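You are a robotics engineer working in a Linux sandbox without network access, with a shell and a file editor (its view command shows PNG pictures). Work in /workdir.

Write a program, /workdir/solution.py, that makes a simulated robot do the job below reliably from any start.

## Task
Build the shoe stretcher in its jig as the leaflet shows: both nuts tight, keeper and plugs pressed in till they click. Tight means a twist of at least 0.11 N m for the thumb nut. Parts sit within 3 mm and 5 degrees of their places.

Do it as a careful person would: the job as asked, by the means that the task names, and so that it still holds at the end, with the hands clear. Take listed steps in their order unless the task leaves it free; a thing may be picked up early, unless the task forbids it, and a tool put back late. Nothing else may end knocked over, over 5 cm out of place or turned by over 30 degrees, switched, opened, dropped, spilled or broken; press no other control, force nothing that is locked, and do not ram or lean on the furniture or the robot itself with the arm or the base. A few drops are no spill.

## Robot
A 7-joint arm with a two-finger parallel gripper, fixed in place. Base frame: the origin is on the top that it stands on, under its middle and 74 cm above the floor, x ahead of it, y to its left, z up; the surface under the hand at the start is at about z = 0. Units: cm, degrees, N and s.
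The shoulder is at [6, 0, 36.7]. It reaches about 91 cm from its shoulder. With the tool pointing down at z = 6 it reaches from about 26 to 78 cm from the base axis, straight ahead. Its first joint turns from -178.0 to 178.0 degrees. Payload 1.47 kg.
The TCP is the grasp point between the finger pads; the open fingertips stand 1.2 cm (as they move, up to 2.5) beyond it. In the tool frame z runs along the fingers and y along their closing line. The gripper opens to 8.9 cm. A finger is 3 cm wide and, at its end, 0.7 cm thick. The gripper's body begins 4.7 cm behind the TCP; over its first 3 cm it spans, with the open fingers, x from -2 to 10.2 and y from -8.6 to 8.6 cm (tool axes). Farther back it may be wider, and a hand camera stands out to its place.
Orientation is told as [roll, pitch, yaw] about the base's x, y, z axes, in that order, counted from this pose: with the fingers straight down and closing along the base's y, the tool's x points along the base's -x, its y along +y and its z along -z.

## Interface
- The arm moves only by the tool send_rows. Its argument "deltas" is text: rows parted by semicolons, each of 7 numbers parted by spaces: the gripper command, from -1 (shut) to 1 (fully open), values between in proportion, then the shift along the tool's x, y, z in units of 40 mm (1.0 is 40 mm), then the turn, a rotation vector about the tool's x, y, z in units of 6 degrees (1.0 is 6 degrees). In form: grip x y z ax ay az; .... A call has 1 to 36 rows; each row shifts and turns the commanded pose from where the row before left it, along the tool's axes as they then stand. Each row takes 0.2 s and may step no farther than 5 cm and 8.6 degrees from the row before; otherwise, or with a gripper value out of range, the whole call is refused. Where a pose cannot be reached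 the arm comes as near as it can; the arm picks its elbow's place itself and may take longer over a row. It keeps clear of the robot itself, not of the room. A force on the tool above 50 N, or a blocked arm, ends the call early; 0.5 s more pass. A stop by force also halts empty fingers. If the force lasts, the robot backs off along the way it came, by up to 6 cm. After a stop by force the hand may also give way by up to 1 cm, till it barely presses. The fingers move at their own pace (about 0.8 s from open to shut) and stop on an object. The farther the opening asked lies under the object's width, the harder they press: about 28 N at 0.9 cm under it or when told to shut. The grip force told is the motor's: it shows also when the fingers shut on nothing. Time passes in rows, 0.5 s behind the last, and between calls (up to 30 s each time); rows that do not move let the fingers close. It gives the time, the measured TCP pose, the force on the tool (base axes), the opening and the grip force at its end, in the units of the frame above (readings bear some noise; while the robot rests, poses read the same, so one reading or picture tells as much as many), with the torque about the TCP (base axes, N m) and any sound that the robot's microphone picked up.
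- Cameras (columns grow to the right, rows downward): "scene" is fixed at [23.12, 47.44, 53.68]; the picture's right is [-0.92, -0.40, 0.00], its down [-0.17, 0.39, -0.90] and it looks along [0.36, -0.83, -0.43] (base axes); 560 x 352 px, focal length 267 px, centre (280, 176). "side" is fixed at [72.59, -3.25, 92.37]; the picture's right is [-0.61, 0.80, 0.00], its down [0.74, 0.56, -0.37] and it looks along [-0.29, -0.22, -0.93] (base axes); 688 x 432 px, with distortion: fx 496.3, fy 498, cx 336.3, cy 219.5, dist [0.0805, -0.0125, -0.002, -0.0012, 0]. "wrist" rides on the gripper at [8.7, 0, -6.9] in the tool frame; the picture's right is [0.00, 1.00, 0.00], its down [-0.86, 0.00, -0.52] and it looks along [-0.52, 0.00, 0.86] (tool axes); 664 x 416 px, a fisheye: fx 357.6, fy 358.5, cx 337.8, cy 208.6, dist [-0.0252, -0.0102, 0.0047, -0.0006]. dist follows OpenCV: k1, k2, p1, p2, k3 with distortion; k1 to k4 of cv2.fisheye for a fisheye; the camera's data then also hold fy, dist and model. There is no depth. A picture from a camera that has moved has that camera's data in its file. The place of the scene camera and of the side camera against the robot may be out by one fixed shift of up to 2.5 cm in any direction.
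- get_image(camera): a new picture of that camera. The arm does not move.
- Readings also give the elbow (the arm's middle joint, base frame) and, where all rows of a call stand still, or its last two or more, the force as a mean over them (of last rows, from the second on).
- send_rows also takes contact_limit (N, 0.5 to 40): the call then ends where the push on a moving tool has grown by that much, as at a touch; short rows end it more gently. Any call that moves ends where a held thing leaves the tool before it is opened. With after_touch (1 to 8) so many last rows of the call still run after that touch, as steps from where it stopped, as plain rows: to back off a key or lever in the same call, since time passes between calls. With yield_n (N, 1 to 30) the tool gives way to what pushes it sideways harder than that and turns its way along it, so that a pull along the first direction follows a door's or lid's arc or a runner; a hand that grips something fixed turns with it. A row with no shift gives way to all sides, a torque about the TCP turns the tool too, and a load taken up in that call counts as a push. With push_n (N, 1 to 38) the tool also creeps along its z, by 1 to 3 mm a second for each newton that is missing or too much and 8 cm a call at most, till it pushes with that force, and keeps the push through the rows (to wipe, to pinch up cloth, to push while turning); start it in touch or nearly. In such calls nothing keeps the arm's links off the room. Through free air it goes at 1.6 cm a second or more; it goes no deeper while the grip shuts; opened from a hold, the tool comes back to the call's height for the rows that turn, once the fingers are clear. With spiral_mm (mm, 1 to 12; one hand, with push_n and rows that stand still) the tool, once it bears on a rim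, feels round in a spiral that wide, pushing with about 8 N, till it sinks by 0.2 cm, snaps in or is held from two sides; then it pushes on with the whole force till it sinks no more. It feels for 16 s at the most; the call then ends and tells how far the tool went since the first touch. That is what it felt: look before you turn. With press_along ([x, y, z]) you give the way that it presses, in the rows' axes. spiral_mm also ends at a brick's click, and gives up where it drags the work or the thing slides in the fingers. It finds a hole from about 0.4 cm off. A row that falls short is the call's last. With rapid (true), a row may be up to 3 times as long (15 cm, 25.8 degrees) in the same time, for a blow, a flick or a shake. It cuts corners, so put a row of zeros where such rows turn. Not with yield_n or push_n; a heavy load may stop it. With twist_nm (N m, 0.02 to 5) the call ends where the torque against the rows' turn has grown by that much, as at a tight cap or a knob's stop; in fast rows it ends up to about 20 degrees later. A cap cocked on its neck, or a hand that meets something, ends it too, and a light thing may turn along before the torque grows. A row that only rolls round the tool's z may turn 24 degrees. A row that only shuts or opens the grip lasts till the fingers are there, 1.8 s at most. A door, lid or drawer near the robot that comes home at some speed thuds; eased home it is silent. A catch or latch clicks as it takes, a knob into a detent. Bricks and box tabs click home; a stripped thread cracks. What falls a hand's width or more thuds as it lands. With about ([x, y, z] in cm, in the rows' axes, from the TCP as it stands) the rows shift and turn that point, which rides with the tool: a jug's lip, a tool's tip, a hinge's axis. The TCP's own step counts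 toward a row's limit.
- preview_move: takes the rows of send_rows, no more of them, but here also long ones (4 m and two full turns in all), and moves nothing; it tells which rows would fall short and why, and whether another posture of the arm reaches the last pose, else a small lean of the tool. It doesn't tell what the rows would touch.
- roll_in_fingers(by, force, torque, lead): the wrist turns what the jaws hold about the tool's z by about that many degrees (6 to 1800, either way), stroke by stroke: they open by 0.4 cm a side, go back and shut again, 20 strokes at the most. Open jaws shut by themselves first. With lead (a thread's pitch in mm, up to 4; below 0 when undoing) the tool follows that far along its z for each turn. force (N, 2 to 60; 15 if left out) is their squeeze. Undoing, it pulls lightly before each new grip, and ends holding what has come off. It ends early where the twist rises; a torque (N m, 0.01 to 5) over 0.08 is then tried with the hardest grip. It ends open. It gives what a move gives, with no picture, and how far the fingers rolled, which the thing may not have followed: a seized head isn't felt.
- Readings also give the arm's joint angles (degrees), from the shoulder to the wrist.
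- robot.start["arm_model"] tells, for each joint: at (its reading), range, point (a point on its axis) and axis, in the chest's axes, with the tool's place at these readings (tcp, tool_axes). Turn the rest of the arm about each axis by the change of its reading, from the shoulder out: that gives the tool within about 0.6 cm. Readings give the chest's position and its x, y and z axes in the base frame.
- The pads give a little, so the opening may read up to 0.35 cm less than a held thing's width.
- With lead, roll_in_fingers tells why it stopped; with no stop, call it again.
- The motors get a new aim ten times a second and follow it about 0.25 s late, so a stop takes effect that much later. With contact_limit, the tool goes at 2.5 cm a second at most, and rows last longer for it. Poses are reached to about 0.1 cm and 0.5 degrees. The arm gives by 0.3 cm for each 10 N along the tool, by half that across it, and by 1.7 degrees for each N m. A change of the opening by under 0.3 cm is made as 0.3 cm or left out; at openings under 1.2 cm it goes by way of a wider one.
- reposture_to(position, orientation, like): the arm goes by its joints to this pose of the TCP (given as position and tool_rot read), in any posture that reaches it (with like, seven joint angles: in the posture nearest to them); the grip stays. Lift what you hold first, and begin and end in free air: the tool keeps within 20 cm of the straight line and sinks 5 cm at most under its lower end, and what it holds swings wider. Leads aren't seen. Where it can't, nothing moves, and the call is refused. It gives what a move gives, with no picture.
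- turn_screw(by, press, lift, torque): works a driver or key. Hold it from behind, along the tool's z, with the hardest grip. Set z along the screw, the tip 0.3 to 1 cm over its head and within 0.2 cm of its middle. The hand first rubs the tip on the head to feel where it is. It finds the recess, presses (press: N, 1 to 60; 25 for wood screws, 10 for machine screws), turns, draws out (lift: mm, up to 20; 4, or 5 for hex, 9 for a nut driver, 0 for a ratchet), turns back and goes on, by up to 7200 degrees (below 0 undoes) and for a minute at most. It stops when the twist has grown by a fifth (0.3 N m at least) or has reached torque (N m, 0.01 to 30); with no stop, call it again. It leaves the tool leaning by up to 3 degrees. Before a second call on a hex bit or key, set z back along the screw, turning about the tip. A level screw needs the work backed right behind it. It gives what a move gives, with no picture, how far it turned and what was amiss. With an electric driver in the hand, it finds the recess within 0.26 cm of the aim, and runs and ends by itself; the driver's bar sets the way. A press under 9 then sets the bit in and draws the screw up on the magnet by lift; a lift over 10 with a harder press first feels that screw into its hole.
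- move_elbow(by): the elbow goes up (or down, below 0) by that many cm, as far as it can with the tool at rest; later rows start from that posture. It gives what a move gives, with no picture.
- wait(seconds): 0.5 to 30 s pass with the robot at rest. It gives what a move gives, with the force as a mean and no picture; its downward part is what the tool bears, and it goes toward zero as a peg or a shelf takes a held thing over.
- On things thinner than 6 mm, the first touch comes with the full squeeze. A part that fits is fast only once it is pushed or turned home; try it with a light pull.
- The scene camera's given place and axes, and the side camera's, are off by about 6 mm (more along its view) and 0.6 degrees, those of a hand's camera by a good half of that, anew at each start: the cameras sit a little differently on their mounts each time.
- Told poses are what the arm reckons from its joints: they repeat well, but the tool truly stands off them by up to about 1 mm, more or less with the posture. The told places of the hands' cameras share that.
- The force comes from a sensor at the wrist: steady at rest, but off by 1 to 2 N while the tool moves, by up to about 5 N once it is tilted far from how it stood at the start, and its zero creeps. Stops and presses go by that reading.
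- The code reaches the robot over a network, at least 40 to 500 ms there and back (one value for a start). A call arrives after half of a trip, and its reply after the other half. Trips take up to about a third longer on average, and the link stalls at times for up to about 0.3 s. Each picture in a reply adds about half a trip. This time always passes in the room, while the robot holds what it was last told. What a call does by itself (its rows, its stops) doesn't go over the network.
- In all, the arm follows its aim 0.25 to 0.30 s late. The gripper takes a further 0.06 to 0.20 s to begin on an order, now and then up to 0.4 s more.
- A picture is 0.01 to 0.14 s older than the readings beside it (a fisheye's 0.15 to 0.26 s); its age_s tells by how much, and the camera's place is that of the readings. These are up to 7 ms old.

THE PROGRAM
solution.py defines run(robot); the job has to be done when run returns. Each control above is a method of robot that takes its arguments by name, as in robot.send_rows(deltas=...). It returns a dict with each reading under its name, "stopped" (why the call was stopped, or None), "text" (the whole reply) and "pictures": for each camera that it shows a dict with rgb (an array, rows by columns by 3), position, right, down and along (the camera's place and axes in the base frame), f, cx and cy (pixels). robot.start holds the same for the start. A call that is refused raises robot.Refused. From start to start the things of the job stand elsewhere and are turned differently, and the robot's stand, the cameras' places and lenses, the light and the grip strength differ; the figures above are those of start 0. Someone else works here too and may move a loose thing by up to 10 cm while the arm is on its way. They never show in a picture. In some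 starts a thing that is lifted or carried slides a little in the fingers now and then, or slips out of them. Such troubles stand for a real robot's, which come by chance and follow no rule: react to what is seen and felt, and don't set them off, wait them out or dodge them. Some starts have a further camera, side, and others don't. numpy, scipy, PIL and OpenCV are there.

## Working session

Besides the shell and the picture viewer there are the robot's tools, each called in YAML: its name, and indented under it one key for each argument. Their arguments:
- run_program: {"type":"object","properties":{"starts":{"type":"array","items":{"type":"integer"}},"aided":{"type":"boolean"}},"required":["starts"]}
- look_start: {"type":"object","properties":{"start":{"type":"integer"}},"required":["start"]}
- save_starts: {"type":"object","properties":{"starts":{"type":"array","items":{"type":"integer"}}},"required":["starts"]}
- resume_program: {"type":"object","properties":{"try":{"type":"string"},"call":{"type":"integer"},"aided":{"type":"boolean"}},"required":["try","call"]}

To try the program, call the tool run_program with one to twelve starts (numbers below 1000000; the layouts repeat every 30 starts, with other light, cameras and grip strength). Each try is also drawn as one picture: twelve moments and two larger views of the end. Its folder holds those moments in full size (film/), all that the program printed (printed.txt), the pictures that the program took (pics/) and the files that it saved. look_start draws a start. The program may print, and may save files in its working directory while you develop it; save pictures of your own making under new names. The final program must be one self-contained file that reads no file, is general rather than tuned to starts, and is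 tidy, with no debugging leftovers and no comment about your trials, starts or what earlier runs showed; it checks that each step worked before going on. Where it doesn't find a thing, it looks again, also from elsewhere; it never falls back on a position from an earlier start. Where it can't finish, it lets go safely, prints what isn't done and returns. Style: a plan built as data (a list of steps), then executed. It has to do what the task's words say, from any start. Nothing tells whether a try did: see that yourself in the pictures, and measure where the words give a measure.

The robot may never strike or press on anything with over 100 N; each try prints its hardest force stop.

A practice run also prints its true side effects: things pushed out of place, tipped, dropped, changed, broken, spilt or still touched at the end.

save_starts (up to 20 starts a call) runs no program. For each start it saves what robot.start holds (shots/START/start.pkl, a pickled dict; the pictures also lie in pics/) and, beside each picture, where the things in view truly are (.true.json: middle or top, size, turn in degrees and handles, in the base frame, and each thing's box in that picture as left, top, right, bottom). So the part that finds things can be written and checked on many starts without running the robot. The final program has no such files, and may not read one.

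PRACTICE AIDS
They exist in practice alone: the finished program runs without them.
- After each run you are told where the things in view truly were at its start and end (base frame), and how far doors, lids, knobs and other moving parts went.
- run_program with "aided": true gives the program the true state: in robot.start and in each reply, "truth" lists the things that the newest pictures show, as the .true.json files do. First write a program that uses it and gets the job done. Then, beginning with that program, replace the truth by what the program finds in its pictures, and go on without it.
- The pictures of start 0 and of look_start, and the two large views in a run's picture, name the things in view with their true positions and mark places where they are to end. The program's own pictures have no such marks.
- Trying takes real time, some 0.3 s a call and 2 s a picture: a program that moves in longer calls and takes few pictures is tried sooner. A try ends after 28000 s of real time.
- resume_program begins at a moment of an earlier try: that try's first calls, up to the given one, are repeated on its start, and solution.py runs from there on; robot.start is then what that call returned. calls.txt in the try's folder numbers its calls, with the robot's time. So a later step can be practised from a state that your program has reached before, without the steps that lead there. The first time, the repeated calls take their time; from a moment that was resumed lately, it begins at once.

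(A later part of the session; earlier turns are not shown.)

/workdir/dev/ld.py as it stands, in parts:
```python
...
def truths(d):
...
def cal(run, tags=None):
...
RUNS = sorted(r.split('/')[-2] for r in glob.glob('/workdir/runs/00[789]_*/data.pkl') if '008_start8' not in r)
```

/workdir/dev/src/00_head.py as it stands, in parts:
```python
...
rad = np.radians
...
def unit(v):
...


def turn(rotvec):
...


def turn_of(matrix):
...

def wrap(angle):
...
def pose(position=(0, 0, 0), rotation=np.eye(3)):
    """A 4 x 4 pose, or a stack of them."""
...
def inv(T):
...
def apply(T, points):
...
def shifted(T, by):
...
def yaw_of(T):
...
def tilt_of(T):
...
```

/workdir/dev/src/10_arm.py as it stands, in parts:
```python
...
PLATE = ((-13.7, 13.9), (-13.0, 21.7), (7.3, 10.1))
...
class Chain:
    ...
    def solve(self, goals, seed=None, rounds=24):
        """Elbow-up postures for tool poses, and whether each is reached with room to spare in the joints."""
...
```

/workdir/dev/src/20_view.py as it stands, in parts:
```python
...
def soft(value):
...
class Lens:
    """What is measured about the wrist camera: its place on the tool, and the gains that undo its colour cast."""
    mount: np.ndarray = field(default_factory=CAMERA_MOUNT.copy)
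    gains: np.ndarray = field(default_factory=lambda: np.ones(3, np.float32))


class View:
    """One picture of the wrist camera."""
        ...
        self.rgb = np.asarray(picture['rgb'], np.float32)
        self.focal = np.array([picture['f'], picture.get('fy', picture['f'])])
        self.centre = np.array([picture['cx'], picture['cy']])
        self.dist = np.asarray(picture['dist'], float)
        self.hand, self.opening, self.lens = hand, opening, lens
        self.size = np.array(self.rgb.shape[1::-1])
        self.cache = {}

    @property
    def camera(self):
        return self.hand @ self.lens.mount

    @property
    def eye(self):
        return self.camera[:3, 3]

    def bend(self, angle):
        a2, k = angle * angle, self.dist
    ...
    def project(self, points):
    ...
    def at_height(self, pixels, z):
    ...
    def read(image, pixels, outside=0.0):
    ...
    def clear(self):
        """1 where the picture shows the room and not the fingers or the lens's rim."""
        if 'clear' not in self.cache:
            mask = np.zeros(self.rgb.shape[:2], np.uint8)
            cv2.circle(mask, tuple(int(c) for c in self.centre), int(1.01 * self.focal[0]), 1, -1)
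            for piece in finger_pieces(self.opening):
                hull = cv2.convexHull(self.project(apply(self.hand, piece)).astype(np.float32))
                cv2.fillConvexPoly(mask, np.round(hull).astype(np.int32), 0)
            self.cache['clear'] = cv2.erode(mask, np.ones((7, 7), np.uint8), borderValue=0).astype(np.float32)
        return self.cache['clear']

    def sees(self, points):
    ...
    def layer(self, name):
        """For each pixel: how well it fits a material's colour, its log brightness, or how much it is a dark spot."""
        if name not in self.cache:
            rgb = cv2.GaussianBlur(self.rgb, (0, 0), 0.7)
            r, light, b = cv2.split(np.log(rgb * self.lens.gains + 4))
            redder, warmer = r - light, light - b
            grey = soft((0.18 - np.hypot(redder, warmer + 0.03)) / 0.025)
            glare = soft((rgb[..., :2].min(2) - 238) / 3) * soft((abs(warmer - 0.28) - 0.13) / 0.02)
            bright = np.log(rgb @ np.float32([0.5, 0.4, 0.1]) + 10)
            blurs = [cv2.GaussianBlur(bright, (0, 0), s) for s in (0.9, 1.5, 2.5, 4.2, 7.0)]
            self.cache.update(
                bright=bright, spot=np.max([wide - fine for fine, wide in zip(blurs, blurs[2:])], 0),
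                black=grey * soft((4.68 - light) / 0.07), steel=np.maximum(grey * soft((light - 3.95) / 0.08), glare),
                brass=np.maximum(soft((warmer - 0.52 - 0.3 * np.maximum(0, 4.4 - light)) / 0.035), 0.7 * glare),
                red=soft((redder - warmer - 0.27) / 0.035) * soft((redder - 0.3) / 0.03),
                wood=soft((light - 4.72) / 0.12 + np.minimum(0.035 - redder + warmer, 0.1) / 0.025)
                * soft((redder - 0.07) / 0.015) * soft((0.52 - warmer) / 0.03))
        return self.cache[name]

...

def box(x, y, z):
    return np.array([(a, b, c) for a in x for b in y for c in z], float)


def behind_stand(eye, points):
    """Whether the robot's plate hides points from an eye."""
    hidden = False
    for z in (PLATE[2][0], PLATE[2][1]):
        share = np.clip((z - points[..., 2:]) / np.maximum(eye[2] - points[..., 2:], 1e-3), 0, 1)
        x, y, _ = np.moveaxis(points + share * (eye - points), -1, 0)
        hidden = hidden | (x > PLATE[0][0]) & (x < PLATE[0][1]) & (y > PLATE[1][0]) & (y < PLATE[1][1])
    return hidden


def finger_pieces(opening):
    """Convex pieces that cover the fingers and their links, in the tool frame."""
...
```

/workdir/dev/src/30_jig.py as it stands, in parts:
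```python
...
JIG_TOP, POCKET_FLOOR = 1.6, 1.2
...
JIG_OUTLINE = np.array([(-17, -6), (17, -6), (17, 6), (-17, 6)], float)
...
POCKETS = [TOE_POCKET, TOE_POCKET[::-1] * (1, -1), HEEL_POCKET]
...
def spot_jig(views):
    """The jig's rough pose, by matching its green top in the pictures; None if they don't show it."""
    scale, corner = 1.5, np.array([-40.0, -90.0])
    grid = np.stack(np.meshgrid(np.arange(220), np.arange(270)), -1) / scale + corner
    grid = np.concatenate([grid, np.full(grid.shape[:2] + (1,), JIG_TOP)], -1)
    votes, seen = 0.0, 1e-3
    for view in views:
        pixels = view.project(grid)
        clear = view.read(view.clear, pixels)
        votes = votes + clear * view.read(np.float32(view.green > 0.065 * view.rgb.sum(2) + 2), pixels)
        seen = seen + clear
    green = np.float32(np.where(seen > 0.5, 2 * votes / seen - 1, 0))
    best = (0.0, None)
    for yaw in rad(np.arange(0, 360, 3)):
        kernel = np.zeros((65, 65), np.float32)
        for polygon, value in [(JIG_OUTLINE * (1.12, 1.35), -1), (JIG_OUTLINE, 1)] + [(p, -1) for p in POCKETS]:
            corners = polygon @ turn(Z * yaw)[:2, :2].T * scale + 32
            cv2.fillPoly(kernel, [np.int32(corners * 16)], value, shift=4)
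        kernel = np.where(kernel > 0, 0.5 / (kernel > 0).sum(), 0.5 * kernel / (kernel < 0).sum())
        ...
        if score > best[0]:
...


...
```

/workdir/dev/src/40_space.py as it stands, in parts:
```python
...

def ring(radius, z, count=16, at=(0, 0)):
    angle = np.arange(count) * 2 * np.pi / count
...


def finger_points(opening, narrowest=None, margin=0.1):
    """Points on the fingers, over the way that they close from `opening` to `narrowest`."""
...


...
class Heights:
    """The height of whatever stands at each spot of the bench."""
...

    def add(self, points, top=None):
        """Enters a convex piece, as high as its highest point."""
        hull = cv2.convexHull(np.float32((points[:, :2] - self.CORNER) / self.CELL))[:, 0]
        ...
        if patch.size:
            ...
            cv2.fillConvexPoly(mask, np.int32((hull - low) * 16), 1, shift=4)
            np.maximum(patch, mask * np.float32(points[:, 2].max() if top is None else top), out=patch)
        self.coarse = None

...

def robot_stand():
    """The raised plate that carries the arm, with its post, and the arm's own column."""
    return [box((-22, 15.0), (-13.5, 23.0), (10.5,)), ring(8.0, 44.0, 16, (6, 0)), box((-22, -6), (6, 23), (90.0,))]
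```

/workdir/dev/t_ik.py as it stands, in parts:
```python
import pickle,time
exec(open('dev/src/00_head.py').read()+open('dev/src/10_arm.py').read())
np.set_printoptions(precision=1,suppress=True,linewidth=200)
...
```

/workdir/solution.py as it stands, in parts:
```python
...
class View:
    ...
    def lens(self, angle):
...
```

View /workdir/dev/o.png

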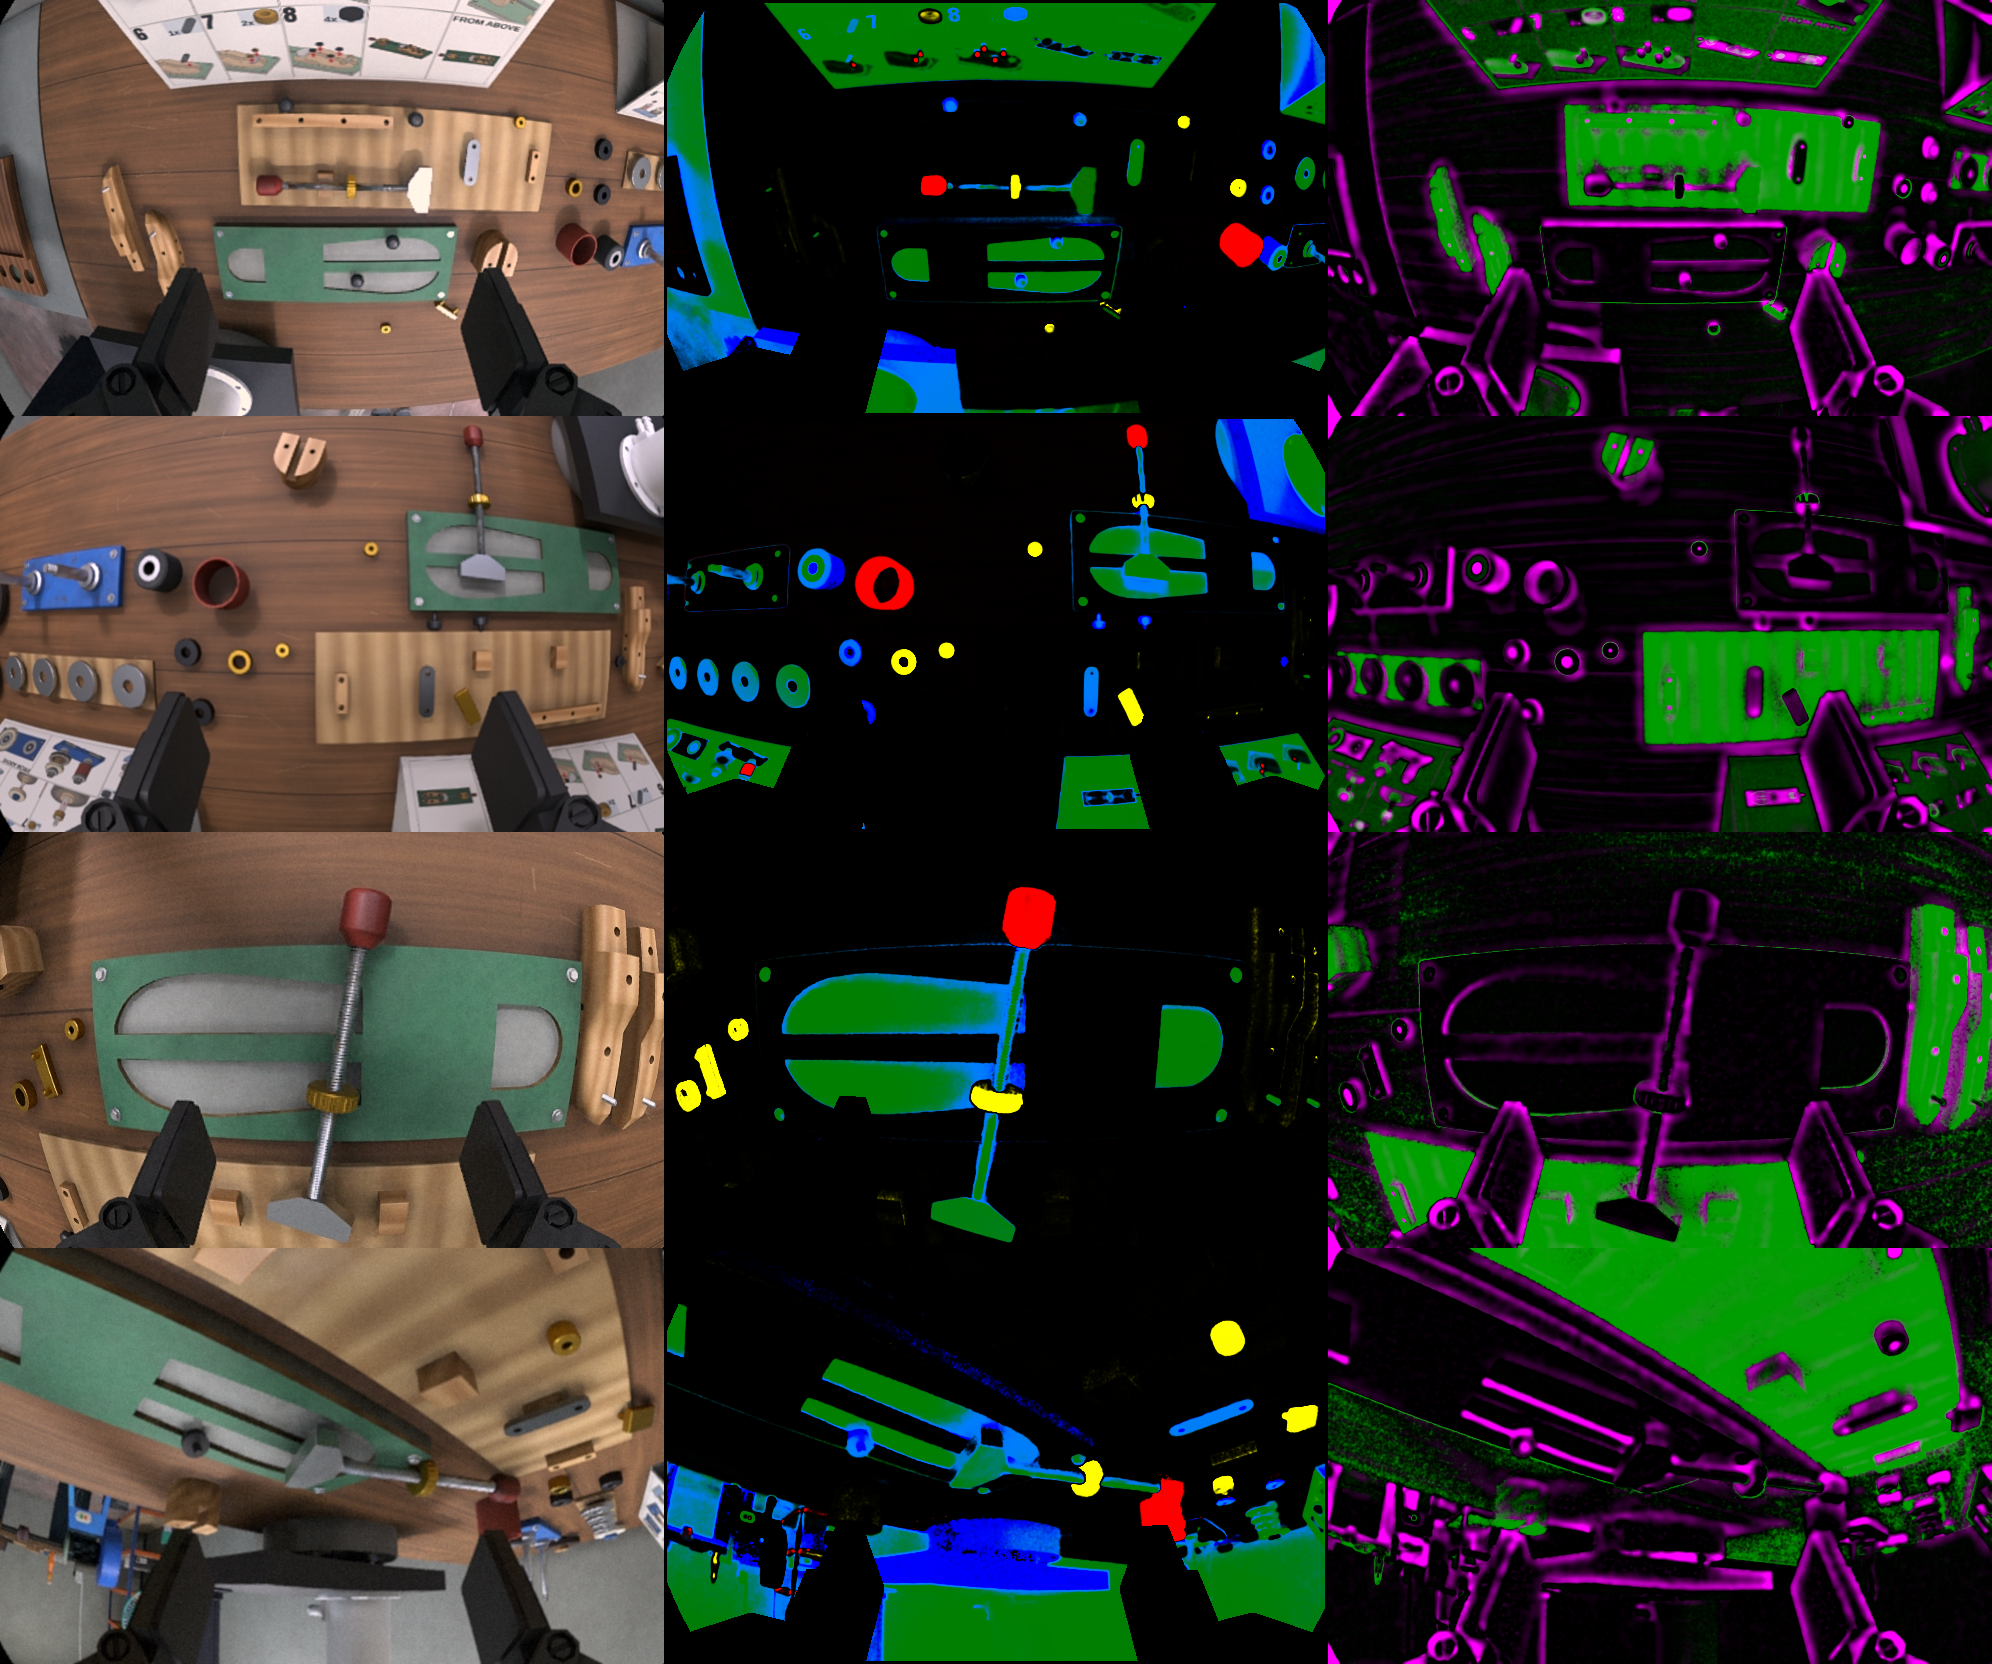

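```bash
cd /workdir/dev && python - <<'EOF'
s=open('src/20_view.py').read()
s=s.replace('''    """What is measured about the wrist camera: its place on the tool, and the gains that undo its colour cast."""
''','''    """What all pictures share: the camera's place on the tool, gains that undo its colour cast, the grey pockets."""
''').replace('''np.ones(3, np.float32))

''','''np.ones(3, np.float32))
    pockets: list = field(default_factory=list)

''',1)
s=s.replace("glare = soft((rgb[..., :2].min(2) - 238) / 3) * soft((abs(warmer - 0.28) - 0.13) / 0.02)","glare = soft((rgb[..., 1] - 238) / 3) * np.maximum(soft((rgb[..., 2] - 222) / 4), soft((warmer - 0.42) / 0.02))")
s=s.replace('''            self.cache.update(
                bright=bright, spot=np.max([wide - fine for fine, wide in zip(blurs, blurs[2:])], 0),
                black=grey * soft((4.68 - light) / 0.07), steel=np.maximum(grey * soft((light - 3.95) / 0.08), glare),
''','''            spot = np.max([wide - fine for fine, wide in zip(blurs, blurs[2:])], 0)
            dark, steel = soft((4.85 - light) / 0.07), np.maximum(grey * soft((light - 3.9) / 0.08), glare)
            if self.lens.pockets:
                pocket = self.mask(self.lens.pockets, 2) > 0
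                size = int(np.clip(2.8 * self.scale(self.lens.pockets[0].mean(0)), 9, 91)) | 1
                shade = cv2.morphologyEx(light, cv2.MORPH_BLACKHAT, np.ones((size, size), np.uint8))
                dark, steel = np.where(pocket, soft((shade - 0.33) / 0.05), dark), np.where(pocket, 0.45 * steel, steel)
            self.cache.update(
                bright=bright, spot=np.clip(spot / 0.25, 0, 1), black=grey * dark, steel=steel,
''')
s=s.replace('''    @property
    def clear(self):''','''    def mask(self, pieces, grow=0):
        """1 where the picture shows any of these convex pieces."""
        mask, axis = np.zeros(self.rgb.shape[:2], np.uint8), self.camera[:3, 2]
        for piece in pieces:
            if (unit(piece - self.eye) @ axis).max() > 0.3:
                cv2.fillConvexPoly(mask, np.int32(16 * cv2.convexHull(np.float32(self.project(piece)))), 1, shift=4)
        return cv2.dilate(mask, np.ones((2 * grow + 1,) * 2, np.uint8))

    @property
    def clear(self):''')
a=s.index("            mask = np.zeros(self.rgb.shape[:2], np.uint8)\n            cv2.circle"); b=s.index("        return self.cache['clear']")
s=s[:a]+'''            disc = cv2.circle(np.zeros(self.rgb.shape[:2], np.uint8), np.int32(self.centre).tolist(), int(self.focal[0]), 1, -1)
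            fingers = self.mask([apply(self.hand, piece) for piece in finger_pieces(self.opening)], 2)
            self.cache['clear'] = np.float32(cv2.erode(disc, np.ones((5, 5), np.uint8), borderValue=0) > fingers)
'''+s[b:]
open('src/20_view.py','w').write(s)
s=open('src/30_jig.py').read()
s=s.replace("    for view in views:\n        view.cache.clear()","    lens.pockets = [apply(jig, prism(pocket, POCKET_FLOOR, JIG_TOP)) for pocket in POCKETS]\n    for view in views:\n        view.cache.clear()")
open('src/30_jig.py','w').write(s)
s=open('src/40_space.py').read()
a=s.index("def ring("); b=s.index("def finger_points")
ring=s[a:b]; open('src/40_space.py','w').write(s[:a]+s[b:])
s=open('src/20_view.py').read(); a=s.index("def box("); b=s.index("def behind_stand"); bx=s[a:b]; open('src/20_view.py','w').write(s[:a]+s[b:])
open('src/00_head.py','a').write(bx+ring+'''def prism(polygon, low, high):
    return np.array([(x, y, z) for z in (low, high) for x, y in np.asarray(polygon)[:, :2]], float)


def turned(*levels, count=20, at=(0, 0)):
    """A round piece about an upright axis, from (radius, z) pairs."""
    return np.concatenate([ring(radius * 1.005, z, count, at) for radius, z in levels])


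''')
EOF
cat > src/35_shapes.py <<'EOF'
# ---------------------------------------------------------------- the things' shapes

@dataclass
class Grip:
    """A place to pinch a thing. The jaws close along `across`, or in any direction square to `around`."""
    centre: tuple
    width: float
    pieces: tuple
    across: np.ndarray = None
    around: np.ndarray = None
    depths: tuple = (0.5,)
    slides: tuple = (0.0,)
    exact: bool = True


@dataclass(eq=False)
class Shape:
    """Convex pieces with the colour that outlines them, dark holes that face up, and points of known colour."""
    name: str
    pieces: list
    centre: tuple
    holes: np.ndarray = field(default_factory=lambda: np.zeros((0, 3)))
    samples: list = field(default_factory=list)
    grips: list = field(default_factory=list)
    rests: tuple = (0,)
    round: bool = False

    def __post_init__(self):
        self.centre, self.holes = np.array(self.centre, float), np.array(self.holes, float)
        self.points = np.concatenate([piece for piece, _ in self.pieces])
        self.size = np.linalg.norm(self.points - self.centre, axis=1).max()
        self.colour = self.pieces[0][1]


def lying(*levels, count=16):
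    """A round piece about the x axis, from (radius, x) pairs."""
    return turned(*levels, count=count)[:, [2, 0, 1]]


def toe_shape(side):
    """A toe half; its rounded side faces side * y."""
    def section(x, top):
        width = np.interp(x, [-8.25, 0.5, 2.1, 3.7, 4.7, 5.7, 6.75, 7.45, 8.25], [2.6, 3.55, 3.6, 3.47, 3.29, 2.95, 2.35, 1.66, 0.4])
        return [(x, side * (y - 1.8), z) for y, z in
                [(0, 0), (width, 0), (width, top - 1.2), (0.88 * width, top - 0.35), (0.62 * width, top), (0, top)]]

    def loft(*stations):
        return np.concatenate([section(x, top) for x, top in stations]), None

    mirror = np.array([1, side, 1])
    stud = np.array([5.55, -0.5, 0]) * mirror
    top = np.r_[box((-7.6, -5.4), (-1.3, -0.2), [2.6]), box((-4.1, -1.9), (-1.3, 0), [4.0]), box((1.2, 3.4, 4.6), (-1.3, 0.6), [2.6])]
    return Shape('toe half', [loft((-8.25, 2.6), (0.5, 2.6), (2.1, 2.6), (3.7, 2.6), (4.7, 2.6), (5.7, 2.6), (6.95, 2.6), (8.25, 1.8)),
                              loft((-4.75, 4.0), (-1.35, 4.0), (0.75, 2.6)),
                              (turned((0.21, 2.6), (0.21, 4.3), count=8, at=stud), None)],
                 (-0.7, -0.2 * side, 1.5), np.array([(-3.03, -0.49, 4.07), (-6.43, -0.59, 2.67), (2.17, -0.1, 2.67)]) * mirror,
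                 [(top * mirror, 'wood', 1.0)],
                 [Grip((2.0, 0, 1.3), 3.6, (0, 1), across=Y, depths=(0.65,)),
                  Grip((-3.0, -0.2 * side, 2.6), 3.3, (0, 1), across=Y, depths=(0.8,), exact=False),
                  Grip((-6.3, -0.35 * side, 1.5), 3.0, (0, 1), across=Y, depths=(0.7,), exact=False),
                  Grip(stud + Z * 3.6, 0.42, (2,), around=Z, depths=(0.4, 0.7), slides=(0, -0.6, 0.6, -1.0, 1.0), exact=False)])


def heel_shape():
    back = ring(2.7, 0, 24)[6:19]
    top = box((-1.3, -0.2, 2.1), (-1.9, -1.1, 1.1, 1.9), [4.5])
    return Shape('heel block', [(prism(np.r_[back, [(2.7, -2.7, 0), (2.7, 2.7, 0)]], 0, 4.5), None)], (0.3, 0, 2.2),
                 [(0.9, 1.6, 4.57), (0.9, -1.6, 4.57)],
                 [(top, 'wood', 1.2), (box((3.3, 3.8), (-2, -1, 1, 2), [4.5]), 'wood', -0.3),
                  (box((-1.5, -0.5, 0.5, 1.5), [0], [4.5]), 'spot', 0.3)],
                 [Grip((1.0, 0, 3.0), 5.4, (0,), across=Y, depths=(1.0,)), Grip((0, 0, 2.8), 5.4, (0,), across=X, depths=(1.0,))])


def spindle_shape():
    yoke = np.array([(8.0, -0.85), (9.25, -2.9), (10.8, -2.9), (10.8, 2.9), (9.25, 2.9), (8.0, 0.85)])
    cuts = np.r_[np.linspace(-7.7, 0.3, 5), np.linspace(1.4, 8.0, 5)]
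    rod = [(lying((0.41, a), (0.41, b), count=12), 'steel') for a, b in zip(cuts, cuts[1:]) if b != 1.4]
    pins = [(turned((0.27, -0.6), (0.27, -1.2), (0.17, -1.45), count=8, at=(9.9, y)), None) for y in (-2.1, 2.1)]
    return Shape('spindle', [(lying((0.95, -10.8), (1.25, -10.5), (1.25, -8.6), (0.7, -7.7)), 'red'),
                             (lying((1.48, 0.35), (1.48, 1.35), count=20), 'brass'), (prism(yoke, 0.6, 0.6), 'steel'),
                             (prism(yoke, -0.6, 0.55), None)] + rod + pins, (0.85, 0, 0),
                 samples=[(box([-9.4], [0], [0]), 'red', 1.0), (box([0.85], (-0.9, 0, 0.9), [0]), 'brass', 1.5),
                          (box((-6, -4, -2, 3, 5, 7), [0], [0]), 'steel', 1.0), (box((9.3, 10.3), (-2.2, -1, 1, 2.2), [0.6]), 'steel', 1.0)],
                 grips=[Grip((x, 0, 0), 0.8, tuple(range(4, 12)), around=X, depths=(0.6, 0.9), exact=x > 0) for x in (3.4, 4.6, 5.9, -1.8, -3.5, -5.3)]
                 + [Grip((0.85, 0, 0), 2.95, (1,) + tuple(range(4, 12)), around=X, depths=(0.7,), exact=False)])


def link_shape():
    end = ring(0.9, 0, 20)[:11]
    outline = np.r_[end + 2.2 * Y, -end - 2.2 * Y]
    return Shape('toe link', [(prism(outline, 0.3, 0.4), 'steel'), (prism(outline, 0, 0.3), None)], (0, 0, 0.2),
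                 [(0, 2.2, 0.36), (0, -2.2, 0.36)], rests=(0, 180),
                 grips=[Grip((0, 0, 0.2), 1.8, (0, 1), across=X, depths=(0.12, 0.3, 0.5)),
                        Grip((0, 0, 0.2), 6.2, (0, 1), across=Y, depths=(0.12, 0.3, 0.5), exact=False)])


PINCH = dict(depths=(0.25, 0.4, 0.6, 0.9), slides=(0, -0.5, 0.5, -0.9, 0.9, -1.15, 1.15))
TOES = {side: toe_shape(side) for side in (1, -1)}
HEEL, SPINDLE, LINK = heel_shape(), spindle_shape(), link_shape()
KEEPER = Shape('keeper', [(box((-0.9, 0.9), (-2.3, 2.3), (1.0, 1.7)), 'brass')]
               + [(turned((0.27, 1.0), (0.27, 0.25), (0.17, 0), count=10, at=(0, y)), 'brass') for y in (-1.6, 1.6)],
               (0, 0, 1.3), rests=(0, 53, 90, 180),
               grips=[Grip((0, 0, 1.35), 1.8, (0, 1, 2), across=X, **PINCH), Grip((0, 0, 1.35), 4.6, (0, 1, 2), across=Y, **PINCH)])
NUT = Shape('thumb nut', [(turned((0.76, 0), (0.85, 0.09), (0.85, 0.91), (0.76, 1.0)), 'brass')], (0, 0, 0.5), [(0, 0, 1.0)],
            rests=(0, 90), round=True, grips=[Grip((0, 0, 0.5), 1.7, (0,), around=Z, **PINCH)])
PLUG = Shape('plug', [(turned((0.95, 1.0), (0.95, 1.68), (0.58, 2.0)), 'black'),
                      (turned((0.28, 1.0), (0.28, 0.25), (0.17, 0), count=10), 'black')], (0, 0, 1.42),
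             rests=(0, 53, 90, 139, 180), round=True, grips=[Grip((0, 0, 1.35), 1.9, (0, 1), around=Z, **PINCH)])
STRANGERS = [Shape(name, [(turned((radius, 0), (radius, top)), colour)], (0, 0, top / 2), round=True)
             for name, radius, top, colour in [('spacer', 1.4, 1.4, 'brass'), ('knurled nut', 1.7, 1.4, 'black'),
                                               ('drum', 2.5, 5.0, 'black'), ('sleeve', 2.8, 5.0, 'red')]]
BOARD = Shape('parts board', [(box((-21.75, 21.75), (-6.75, 6.75), (0.75, 0.8)), 'wood')]
              + [(box(x, y, (0.8, top)), None) for x, y, top in [
                  ((-19.35, -2.15), (3.8, 5.6), 2.1), ((-11.25, -9.25), (-4.7, -1.7), 2.55), ((0.65, 2.75), (-4.4, -2.0), 2.4),
                  ((8.1, 9.4), (-1.15, 1.7), 1.7), ((17.9, 19.25), (-2.05, 2.65), 2.1)]], (0, 0, 0.8),
              [(x, 4.72, 2.15) for x in (-18.55, -13.35, -8.15, -2.95)] + [(18.6, y, 2.15) for y in (-1.27, 1.93)],
              [(np.r_[box(np.arange(-21, 22, 3), (-6.1, 6.1), [0.8]), box((-21, 21), np.arange(-6, 7), [0.8])], 'wood', 1.0),
               (np.r_[box(np.arange(-21, 22, 3), (-7.6, 7.4), [0.8]), box((-22.6, 22.6), np.arange(-6, 7), [0.8])], 'wood', -1.0)])
LEAN = turn(X * rad(63))
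LEAFLET = Shape('leaflet', [(box((-21, 21), (0, 9), [0]) @ LEAN.T, 'steel')], (0, 0, 0), samples=[
    (np.r_[box(np.arange(-20, 21, 2), [0.6], [0]), box((-20.4, 20.4), np.arange(1, 9), [0])] @ LEAN.T, 'steel', 1.0),
    (np.r_[box(np.arange(-20, 21, 2), [-0.6], [0]), box((-21.8, 21.8), np.arange(1, 9), [0])] @ LEAN.T, 'steel', -1.0)])


EOF
cat > src/45_find.py <<'EOF'
# ---------------------------------------------------------------- fitting a shape to pictures

LOOSE = np.array([2.0, 2.0, 2.0, 0.5, 0.5, 0.5])
LEVEL = np.array([2.0, 2.0, 0.1, 0.004, 0.004, 0.5])


def outline(shape, T, view):
    """For each coloured piece: its colour, points of its outline that no other piece covers, and their normals."""
    hulls = []
    for piece, colour in shape.pieces:
        pixels = np.float32(view.project(apply(T, piece)))
        order = cv2.convexHull(pixels, returnPoints=False)[:, 0]
        sides = np.roll(pixels[order], -1, 0) - pixels[order]
        hulls.append((piece[order], pixels[order], unit(sides[:, ::-1] * (1, -1)), np.linalg.norm(sides, axis=1), colour))
    for corners, _, normals, lengths, colour in hulls:
        if colour is None:
            continue
        ends = np.cumsum(lengths)
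        count = int(np.clip(ends[-1] / 2.5, 10, 60))
        at = (np.arange(count) + 0.5) * ends[-1] / count
        side = np.searchsorted(ends, at)
        share = (1 - (ends[side] - at) / lengths[side])[:, None]
        points = corners[side] + share * (np.roll(corners, -1, 0)[side] - corners[side])
        beyond = view.project(apply(T, points)) + 1.5 * normals[side]
        free = view.sees(apply(T, points))
        for _, pixels, outward, _, other in hulls:
            if other is not None:
                free &= ((beyond[:, None] - pixels) * outward).sum(2).max(1) > 0.5
        if free.any():
            yield colour, points[free], normals[side][free]


def edge_marks(shape, T, view, reach):
    """Outline points with the pixels where their edges are found, the normals there, and how clear each edge is."""
    span = max(2.0, round(reach * view.scale(apply(T, shape.centre))))
    steps = np.arange(-span - 2, span + 2.1, 0.5)
    for colour, points, normals in outline(shape, T, view):
        pixels = view.project(apply(T, points))
        line = pixels[:, None] + steps[:, None] * normals[:, None]
        match, clear = view.read(view.layer(colour), line), view.read(view.clear, line)
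        change = np.linalg.norm(ndimage.gaussian_filter1d(view.read(view.rgb, line), 1.4, axis=1, order=1, mode='nearest'), axis=2)
        border = np.maximum(match[:, :-8], match[:, 1:-7]) * (1 - 0.85 * match[:, 8:]) * clear[:, :-8] * clear[:, 8:]
        best = (np.sqrt(change[:, 4:-4]) * border * (1 - 0.3 * (steps[4:-4] / span) ** 2)).argmax(1)
        rows = np.arange(len(best))
        before, peak, after = (change[rows, best + 4 + k] for k in (-1, 0, 1))
        offset = steps[best + 4] + np.clip(0.25 * (before - after) / np.minimum(before - 2 * peak + after, -1e-3), -0.5, 0.5)
        yield points, pixels + offset[:, None] * normals, normals, border[rows, best] * np.minimum(1, peak / 2.5)


HOLE_CELL = 0.04
HOLE_RADII = np.hypot(*np.meshgrid(*[np.arange(-13, 14) * HOLE_CELL] * 2))
HOLE_DISC, HOLE_RIM = soft((0.29 - HOLE_RADII) / 0.015), soft((0.09 - abs(HOLE_RADII - 0.44)) / 0.015)
HOLE_FILTER = np.float32(HOLE_RIM / HOLE_RIM.sum() - HOLE_DISC / HOLE_DISC.sum())


def hole_marks(holes, T, view, reach):
    """The same for holes: two marks for each, one across and one down the picture."""
    count = int(max(reach, 0.2) / HOLE_CELL)
    steps = np.arange(-count - 13, count + 14) * HOLE_CELL
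    grid = np.stack(np.meshgrid(steps, steps, [0.0]), -1)[:, :, 0]
    for hole in holes:
        if unit(view.eye - apply(T, hole)) @ T[:3, 2] < 0.3 or not view.sees(apply(T, hole + ring(0.45, 0, 4))).all():
            continue
        patch = view.read(view.layer('bright'), view.project(apply(T, hole + grid)))
        depth = cv2.matchTemplate(patch - patch.mean(), HOLE_FILTER, cv2.TM_CCORR)
        likeness = cv2.matchTemplate(patch, HOLE_FILTER, cv2.TM_CCOEFF_NORMED)
        row, col = np.unravel_index((np.minimum(depth, 0.6) * np.maximum(likeness, 0))[1:-1, 1:-1].argmax(), (2 * count - 1,) * 2)
        near = likeness[row:row + 3, col:col + 3]
        fine = [np.clip(0.5 * (a - c) / min(a - 2 * b + c, -1e-6), -1, 1) for a, b, c in (near[1], near[:, 1])]
        found = view.project(apply(T, hole + np.r_[(np.array([col, row]) + fine + 1 - count) * HOLE_CELL, 0]))
        clarity = soft((depth[row + 1, col + 1] - 0.1) / 0.02) * soft((near[1, 1] - 0.62) / 0.04)
        yield np.array([hole, hole]), np.array([found, found]), np.eye(2), np.full(2, clarity)


def fit(shape, T, views, spread=LOOSE, reaches=(0.6, 0.35, 0.2, 0.12), axes=np.eye(3), holes=None):
    """Refines a pose, held to the given one by `spread` along and about `axes`. Also gives the share of marks that agree."""
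    start, holes = T, shape.holes if holes is None else holes
    prior = np.kron(np.eye(2), axes.T) / np.asarray(spread)[:, None]
    agreed = 0.0
    for reach in reaches:
        centre, rows = apply(T, shape.centre), []
        for view in views:
            for marks, worth in ((list(edge_marks(shape, T, view, reach)), 16.0), (list(hole_marks(holes, T, view, reach)), None)):
                if marks:
                    points, found, normals, clarity = (np.concatenate(part) for part in zip(*marks))
                    points = apply(T, points)
                    pixels = view.project(points)
                    slope = np.stack([((view.project(points + 0.01 * e) - pixels) * normals).sum(1) / 0.01 for e in np.eye(3)], 1)
                    weight = np.full(len(points), min(1.0, worth / len(points)) if worth else 2.0)
                    rows.append((np.c_[slope, np.cross(points - centre, slope)], ((found - pixels) * normals).sum(1), clarity,
                                 weight, np.full(len(points), view.scale(centre))))
        if not rows:
            return T, 0.0
        J, miss, clarity, weight, scale = (np.concatenate(part) for part in zip(*rows))
        gone = np.r_[centre - apply(start, shape.centre), turn_of(T[:3, :3] @ start[:3, :3].T)]
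        noise, step = np.hypot(0.35, 0.025 * scale), np.zeros(6)
        for tolerance in np.maximum(np.array([1.0, 0.6, 0.35, 0.25])[:, None] * reach * scale, 1.5 * noise):
            w = weight * clarity / noise ** 2 / (1 + ((miss - J @ step) / tolerance) ** 2) ** 1.5
            step = np.linalg.solve(J.T @ (J * w[:, None]) + prior.T @ prior, J.T @ (w * miss) - prior.T @ prior @ gone)
        T = pose(centre + step[:3], turn(step[3:])) @ shifted(T, -centre)
        agreed = np.average(np.minimum(1, 1.6 * clarity) * soft(6 - 2 * abs(miss - J @ step) / noise), weights=weight)
    return T, agreed


def likeness(shape, poses, views):
    """How well the pictures show a shape's sample colours and holes, for each pose."""
    score = 0.0
    for points, layer, weight in shape.samples + [(hole[None], 'spot', 2.0 / len(shape.holes)) for hole in shape.holes]:
        world = apply(poses, points)
        values = np.array([view.value(layer, world, np.nan) for view in views])
        count = np.isfinite(values).sum(0)
        score = score + weight * ((np.nansum(values, 0) + 0.1) / (count + 0.3)).mean(-1)
    return score


def peaks(image, least, apart):
    """Pixels of the local maxima of an image, highest first."""
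    rows, cols = np.nonzero((image >= cv2.dilate(image, np.ones((apart, apart), np.uint8))) & (image > least))
    return np.c_[cols, rows][np.argsort(-image[rows, cols])].astype(float)


def blobs(view, colour, hidden=()):
    """Pixels in the middle of patches of a colour that are at least the size of a nut."""
    scale = view.focal[0] / (1.15 * view.eye[2])
    shown = view.layer(colour) * view.clear * (1 - view.mask(hidden, 2))
    inside = cv2.distanceTransform(np.uint8(cv2.GaussianBlur(shown, (0, 0), 0.22 * scale) > 0.42), cv2.DIST_L2, 3)
    near = cv2.dilate(inside, np.ones((int(1.5 * scale),) * 2, np.uint8)) < 3.2 * scale
    return peaks(cv2.GaussianBlur(inside, (0, 0), 0.25 * scale) * near, 0.2 * scale, int(1.4 * scale) | 1)


def thinned(points, apart):
    """Indices of the points that keep a distance from all earlier ones."""
    kept = []
    for index, point in enumerate(points):
        if not kept or np.linalg.norm(points[kept] - point, axis=1).min() > apart:
            kept.append(index)
    return kept


class Patches:
    """Square cut-outs of a colour layer round a point, one for each picture and each facing its camera."""

    def __init__(self, views, colour, centre, half, cell, hidden=()):
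        self.centre, self.cell, self.count = centre, cell, int(half / cell)
        steps = np.arange(-self.count, self.count + 1) * cell
        self.cuts = []
        for view in views:
            back = unit(view.eye - centre)
            right = unit(np.cross(back, view.camera[:3, 1]))
            axes = np.c_[right, np.cross(back, right), back]
            plane = centre + np.stack(np.meshgrid(steps, steps), -1) @ axes[:, :2].T
            pixels = view.project(plane)
            known = view.sees(plane) * (1 - view.read(np.float32(view.mask(hidden, 1)), pixels))
            if known.mean() > 0.1:
                values = np.float32((2 * view.read(view.layer(colour), pixels) - 1) * known)
                self.cuts.append((values, axes, np.linalg.norm(view.eye - centre)))
        self.weights = unit([1 / distance for _, _, distance in self.cuts]) ** 2 * cell * cell

    def spots(self, points, axes, distance):
        local = (points - self.centre) @ axes
        return local[..., :2] * (distance / (distance - local[..., 2:])) / self.cell

    def stamps(self, shape, poses, axes, distance, count):
        """Silhouettes of the shape; the holes that face the camera are left out."""
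        masks = np.zeros((len(poses), 2 * count + 1, 2 * count + 1), np.float32)
        layers = [(piece, 1.0) for piece, colour in shape.pieces if colour] + [(hole + ring(0.25, 0, 8), 0.0) for hole in shape.holes]
        for piece, value in layers:
            corners = np.int32(16 * (self.spots(apply(poses, piece), axes, distance) + count))
            for mask, hull, T in zip(masks, corners, poses):
                if value or T[:3, 2] @ axes[:, 2] > 0.3:
                    cv2.fillConvexPoly(mask, cv2.convexHull(hull), value, shift=4)
        return masks

    def gain(self, shape, T):
        """The area of the colour that a pose explains, less the area that it wrongly covers."""
        return sum(weight * (self.stamps(shape, T[None], axes, distance, self.count)[0] * values).sum()
                   for weight, (values, axes, distance) in zip(self.weights, self.cuts))

    def search(self, shape, rotations, floor):
        """For each rotation: the best pose near the centre that roughly rests on the floor, and its gain."""
        poses = pose(self.centre - rotations @ shape.centre, rotations)
        count = int(shape.size / self.cell) + 2
        shifts = box(*[np.arange(-1.6, 1.61, 0.16)] * 2, np.arange(-1.6, 1.61, 0.2))
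        gains = np.zeros((len(poses), len(shifts)), np.float32)
        for weight, (values, axes, distance) in zip(self.weights, self.cuts):
            at = np.clip(np.rint(self.spots(self.centre + shifts, axes, distance)).astype(int) + self.count - count,
                         0, 2 * (self.count - count))
            for row, mask in zip(gains, self.stamps(shape, poses, axes, distance, count)):
                row += weight * cv2.matchTemplate(values, mask, cv2.TM_CCORR)[at[:, 1], at[:, 0]]
        low = apply(poses, shape.points)[..., 2].min(1)[:, None] + shifts[:, 2]
        gains -= 0.4 * np.maximum(low - floor.at(self.centre + shifts, True) - 0.2, 0) + np.maximum(-low - 0.2, 0)
        best = gains.argmax(1)
        return shifted(poses, shifts[best]), gains[np.arange(len(poses)), best]


def attitudes(shape, fine):
    """Rotations in which a thing may lie, and for each whether it is one of its rests on a level floor."""
    tilts = [(tilt, 0) for tilt in shape.rests]
    if fine and shape.round and shape.grips:
        tilts += [(tilt, 1) for tilt in (25, 45, 70, 115, 158) if tilt < max(shape.rests)]
    if fine and shape is KEEPER:
        tilts += [(tilt, lean) for tilt in (0, 25, 53, 90, 135, 180) for lean in (-22, 1, 22)]
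    out = []
    for tilt, lean in tilts:
        level = tilt % 180 == 0 and abs(lean) < 2
        yaws = [0] if shape.round and level else np.arange(0, 180 if level else 360, 15 if fine else 24)
        out += [(turn(Z * rad(yaw)) @ turn(X * rad(lean)) @ turn(Y * rad(tilt)), lean == 0) for yaw in yaws]
    return np.array([rotation for rotation, _ in out]), np.array([rest for _, rest in out])


def unsupported(shape, T, floor):
    """How far a pose floats over the floor or sinks into it."""
    points = apply(T, shape.points)
    under = floor.at(points[:, None] + ring(0.25, 0, 6))
    return max((points[:, 2] - under.max(1)).min() - 0.1, 0) + max((under.min(1) - points[:, 2]).max() - 0.1, 0)


def find_small(shapes, point, views, floor, hidden=(), fine=False):
    """The shape and pose that best explain the patch of colour at a point, with the share of its outline that agrees."""
    found = []
    for colour in {shape.colour for shape in shapes}:
        kin = [shape for shape in shapes if shape.colour == colour]
        size = max(shape.size for shape in kin)
        coarse, sharp = (Patches(views, colour, point, size + 2.6, cell, hidden) for cell in (0.14, 0.07))
        for shape in kin if coarse.cuts else []:
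            rotations, rests = attitudes(shape, fine)
            poses, gains = coarse.search(shape, rotations, floor)
            order = np.argsort(-gains - 0.02 * rests)
            axes = rotations[order][:, :, 2] if shape.round else np.c_[rotations[order][:, :, 2], abs(rotations[order][:, :, 1])]
            tried = [order[k] for k in thinned(axes, 0.5)[:5 if fine else 1]]
            tried += [k for k in order if fine and rests[k] and rotations[k, 2, 2] ** 2 > 0.99][:2]
            for k in (k for k in set(tried) if gains[k] > max(0.5, 0.6 * gains.max())):
                axes = turn(Z * yaw_of(pose(rotation=rotations[k] @ turn(Z * np.pi / 2))))
                spread = np.r_[1, 1, 1, 0.01, 0.01, 0.3] if rests[k] else np.r_[1, 1, 1, 0.25, 0.25, 0.3]
                T, agreed = fit(shape, poses[k], views, spread, (0.35, 0.2, 0.12) if fine else (0.3, 0.2), axes)
                gain = sharp.gain(shape, T) - 0.5 * min(unsupported(shape, T, floor), 0.6) + 0.06 * rests[k] + 0.3 * agreed
                found.append((gain, shape, T, agreed))
    return max(found, key=lambda entry: entry[0])[1:] if found else (None, None, 0.0)


def find_by_holes(shapes, views, floor, wanted):
    """Upright poses of wooden things, as (score, shape, pose), found from the dark spots that may be their first hole."""
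    anchors = []
    for view in views:
        woody = cv2.blur(view.layer('wood'), (int(1.2 * view.focal[0] / view.eye[2]),) * 2) > 0.35
        spots = peaks(cv2.GaussianBlur(view.layer('spot'), (0, 0), 1.0) * view.clear * woody, 0.3, 5)[:150]
        for base in (0.0, 0.8, POCKET_FLOOR, JIG_TOP):
            points = view.at_height(spots, base + shapes[0].holes[0, 2])
            levels = floor.at(points[:, None] + np.r_[ring(1.5, 0, 6), ring(0, 0, 1)])
            anchors.append(points[wanted(points) & (abs(levels - base).min(1) < 0.05)])
    anchors = np.concatenate(anchors)
    anchors = anchors[thinned(anchors, 0.12)]
    found = []
    for shape in shapes if len(anchors) else []:
        rotations = turn(rad(np.arange(0, 360, 2 if shape.size > 5 else 4))[:, None] * Z)
        poses = pose(anchors[:, None] - rotations @ shape.holes[0], rotations)
        hint = sum(view.value('spot', apply(poses, shape.holes[1:]), 0.2).sum(-1) for view in views)
        poses = poses[np.arange(len(poses))[:, None], np.argsort(-hint, axis=1)[:, :10]].reshape(-1, 4, 4)
        scores = likeness(shape, poses, views)
        order = np.argsort(-scores)[:60]
        for k in order[thinned(apply(poses[order], box((-2, 2), [0], [0])).reshape(-1, 6), 1.0)[:4]]:
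            T, agreed = fit(shape, poses[k], views, np.r_[1, 1, 0.5, 0.02, 0.02, 0.2], (0.4, 0.25))
            found.append((likeness(shape, T[None], views)[0] + agreed - unsupported(shape, T, floor), shape, T))
    return sorted(found, key=lambda entry: -entry[0])


def find_spindle(views, wanted):
    """The spindle's pose, found from the red patches that may be its knob; and the share of its outline that agrees."""
    knobs = np.concatenate([view.at_height(blobs(view, 'red'), z) for view in views for z in (1.3, 2.2, 3.1, 4.0)])
    knobs = knobs[wanted(knobs)]
    if not len(knobs):
        return None, 0.0
    yaw, pitch = (v.ravel()[:, None] for v in np.meshgrid(rad(np.arange(0, 360, 2.5)), rad([-12, -6, 0, 6, 12])))
    rotations = turn(yaw * Z) @ turn(pitch * Y)
    poses = pose(knobs[thinned(knobs, 0.4)][:, None] + 9.4 * rotations[:, :, 0], rotations).reshape(-1, 4, 4)
    hint = sum(view.value('brass', apply(poses, [SPINDLE.centre]), 0.3)[:, 0] for view in views)
    poses = poses[np.argsort(-hint)[:400]]
    T = fit(SPINDLE, poses[likeness(SPINDLE, poses, views).argmax()], views, reaches=(0.8, 0.5))[0]
    return fit_spindle(T, views)


def fit_spindle(T, views, rolls=(0, -25, 25, -50, 50)):
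    """Refines the spindle's pose from several rolls about its rod."""
    fits = [fit(SPINDLE, T @ pose(rotation=turn(X * rad(roll))), views, reaches=(0.5, 0.3, 0.2, 0.12)) for roll in rolls]
    return max(fits, key=lambda entry: entry[1] - 0.03 * tilt_of(entry[0]))


def find_fixture(shape, jig, views, xs, ys):
    """The pose of the board or the leaflet, which stand near a given place beside the jig."""
    x, y, yaw = (v.ravel() for v in np.meshgrid(xs, ys, rad([-4.5, -3, -1.5, 0, 1.5, 3, 4.5])))
    poses = jig @ pose(np.c_[x, y, 0 * x], turn(yaw[:, None] * Z))
    scores = likeness(shape, poses, views)
    T, agreed = fit(shape, poses[scores.argmax()], views, np.r_[1, 1, 0.01, 1e-4, 1e-4, 0.05], (0.8, 0.5, 0.3))
    return T if agreed > 0.25 else None


EOF
python - <<'EOF'
s=open('src/40_space.py').read()
s=s[:s.index("def robot_stand")]+'''def robot_stand():
    """The raised plate that carries the arm, the arm's own column and the post behind it."""
    return [box(*PLATE), ring(6.5, 44.0, 16, (6, 0)), ring(4.5, 90.0, 12, (-10, 17))]


'''
s=s.replace('''    def add(self, points, top=None):
        """Enters a convex piece, as high as its highest point."""''','''    def add(self, points, top=None, sunk=False):
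        """Enters a convex piece, as high as its highest point; sunk: a hollow with its floor at `top`."""''')
s=s.replace("            np.maximum(patch, mask * np.float32(points[:, 2].max() if top is None else top), out=patch)","            top = points[:, 2].max() if top is None else top\n            patch[mask > 0] = top if sunk else np.maximum(patch[mask > 0], top)")
open('src/40_space.py','w').write(s)
EOF
cat > t_big.py <<'EOF'
exec(open('ld.py').read())
def floor_of(J,B):
    f=Heights(); f.add(apply(J,prism(JIG_OUTLINE,0,JIG_TOP)))
    for p in POCKETS: f.add(apply(J,prism(p,0,0)),POCKET_FLOOR,True)
    for p,_ in BOARD.pieces: f.add(apply(B,p))
    for h in BOARD.holes: f.add(apply(B,h+ring(.45,0,8)),1.0,True)
    return f
def err(T,t,c=(0,0,0)): return np.r_[apply(T,c)[:2]-t['centre'][:2],apply(T,c)[2]-t['centre'][2],np.degrees(wrap(yaw_of(T)-rad(t['yaw']))),np.degrees(tilt_of(T))-t['tilt']].round(2)
if __name__=='__main__':
  for r in RUNS:
    vs,d=cal(r); J=d['J']; T=truths(d); sv=[v for v in vs if v.tag in('survey','over')]; t0=time.time(); out=[]
    by=lambda n:[t for t in T if t['name']==n]
    def near(n,P): return min(by(n),key=lambda t:np.linalg.norm(P[:2,3]-t['centre'][:2]))
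    B=find_fixture(BOARD,J,sv,np.arange(2,12,.7),np.arange(12.5,18,.5)); L=find_fixture(LEAFLET,J,sv,np.arange(-10,6,1.),np.arange(21,29,.5)); t1=time.time()
    out+=['B',err(B,near('parts board',B))[[0,1,3]],'L',err(L,near('leaflet',L),(0,9.65,0))[[0,1,3]] if L is not None and by('leaflet') else None]
    f=floor_of(J,B)
    def wanted(p): q=apply(inv(J),p); return (abs(q[:,0])<50)&(q[:,1]>-28)&(q[:,1]<40)&~((apply(inv(L),p)[:,1]>0)&(abs(apply(inv(L),p)[:,0])<21))
    F=find_by_holes(list(TOES.values()),sv,f,wanted); t2=time.time()
    for s,sh,P in F[:2]: out+=['T',round(s,1),err(P,near('toe half',P),(0,0,2.15))]
    out+=[[round(x[0],1) for x in F[2:4]]]
    F=find_by_holes([HEEL],sv,f,wanted); t3=time.time()
    if by('heel block'): out+=['\n    H',[round(x[0],1) for x in F[:3]],err(F[0][2],near('heel block',F[0][2]),(0,0,2.3))]
    P,q=find_spindle(sv,wanted); out+=['S',round(q,2),err(P,near('spreader spindle',P))]
    print(r[4:],*out,np.diff([t0,t1,t2,t3,time.time()]).round(1))
EOF
python t_big.py 2>&1 | sed 's/np.float64//g; s/  */ /g'
```

```text
Traceback (most recent call last):
 File "/workdir/dev/t_big.py", line 18, in <module>
 F=find_by_holes(list(TOES.values()),sv,f,wanted); t2=time.time()
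 File "/workdir/dev/src/45_find.py", line 257, in find_by_holes
 hint = sum(view.value('spot', apply(poses, shape.holes[1:]), 0.2).sum(-1) for view in views)
 File "/workdir/dev/src/45_find.py", line 257, in <genexpr>
 hint = sum(view.value('spot', apply(poses, shape.holes[1:]), 0.2).sum(-1) for view in views)
 ~~~~~~~~~~^^^^^^^^^^^^^^^^^^^^^^^^^^^^^^^^^^^^^^^^^^^^
 File "/workdir/dev/src/20_view.py", line 117, in value
 return np.where(self.sees(points), self.read(self.layer(name), self.project(points)), unseen)
 ~~~~~~~~~^^^^^^^^
 File "/workdir/dev/src/20_view.py", line 83, in sees
 return (self.read(self.clear, self.project(points)) > 0.99) & ~behind_stand(self.eye, points)
 ~~~~~~~~~^^^^^^^^^^^^^^^^^^^^^^^^^^^^^^^^^^
 File "/workdir/dev/src/20_view.py", line 62, in read
 values = cv2.remap(image, grid, None, cv2.INTER_LINEAR, borderValue=(outside,) * 4)
cv2.error: OpenCV(4.12.0) /io/opencv/modules/imgproc/src/imgwarp.cpp:1713: error: (-215:Assertion failed) dst.cols < SHRT_MAX && dst.rows < SHRT_MAX && src.cols < SHRT_MAX && src.rows < SHRT_MAX in function 'remap'
```

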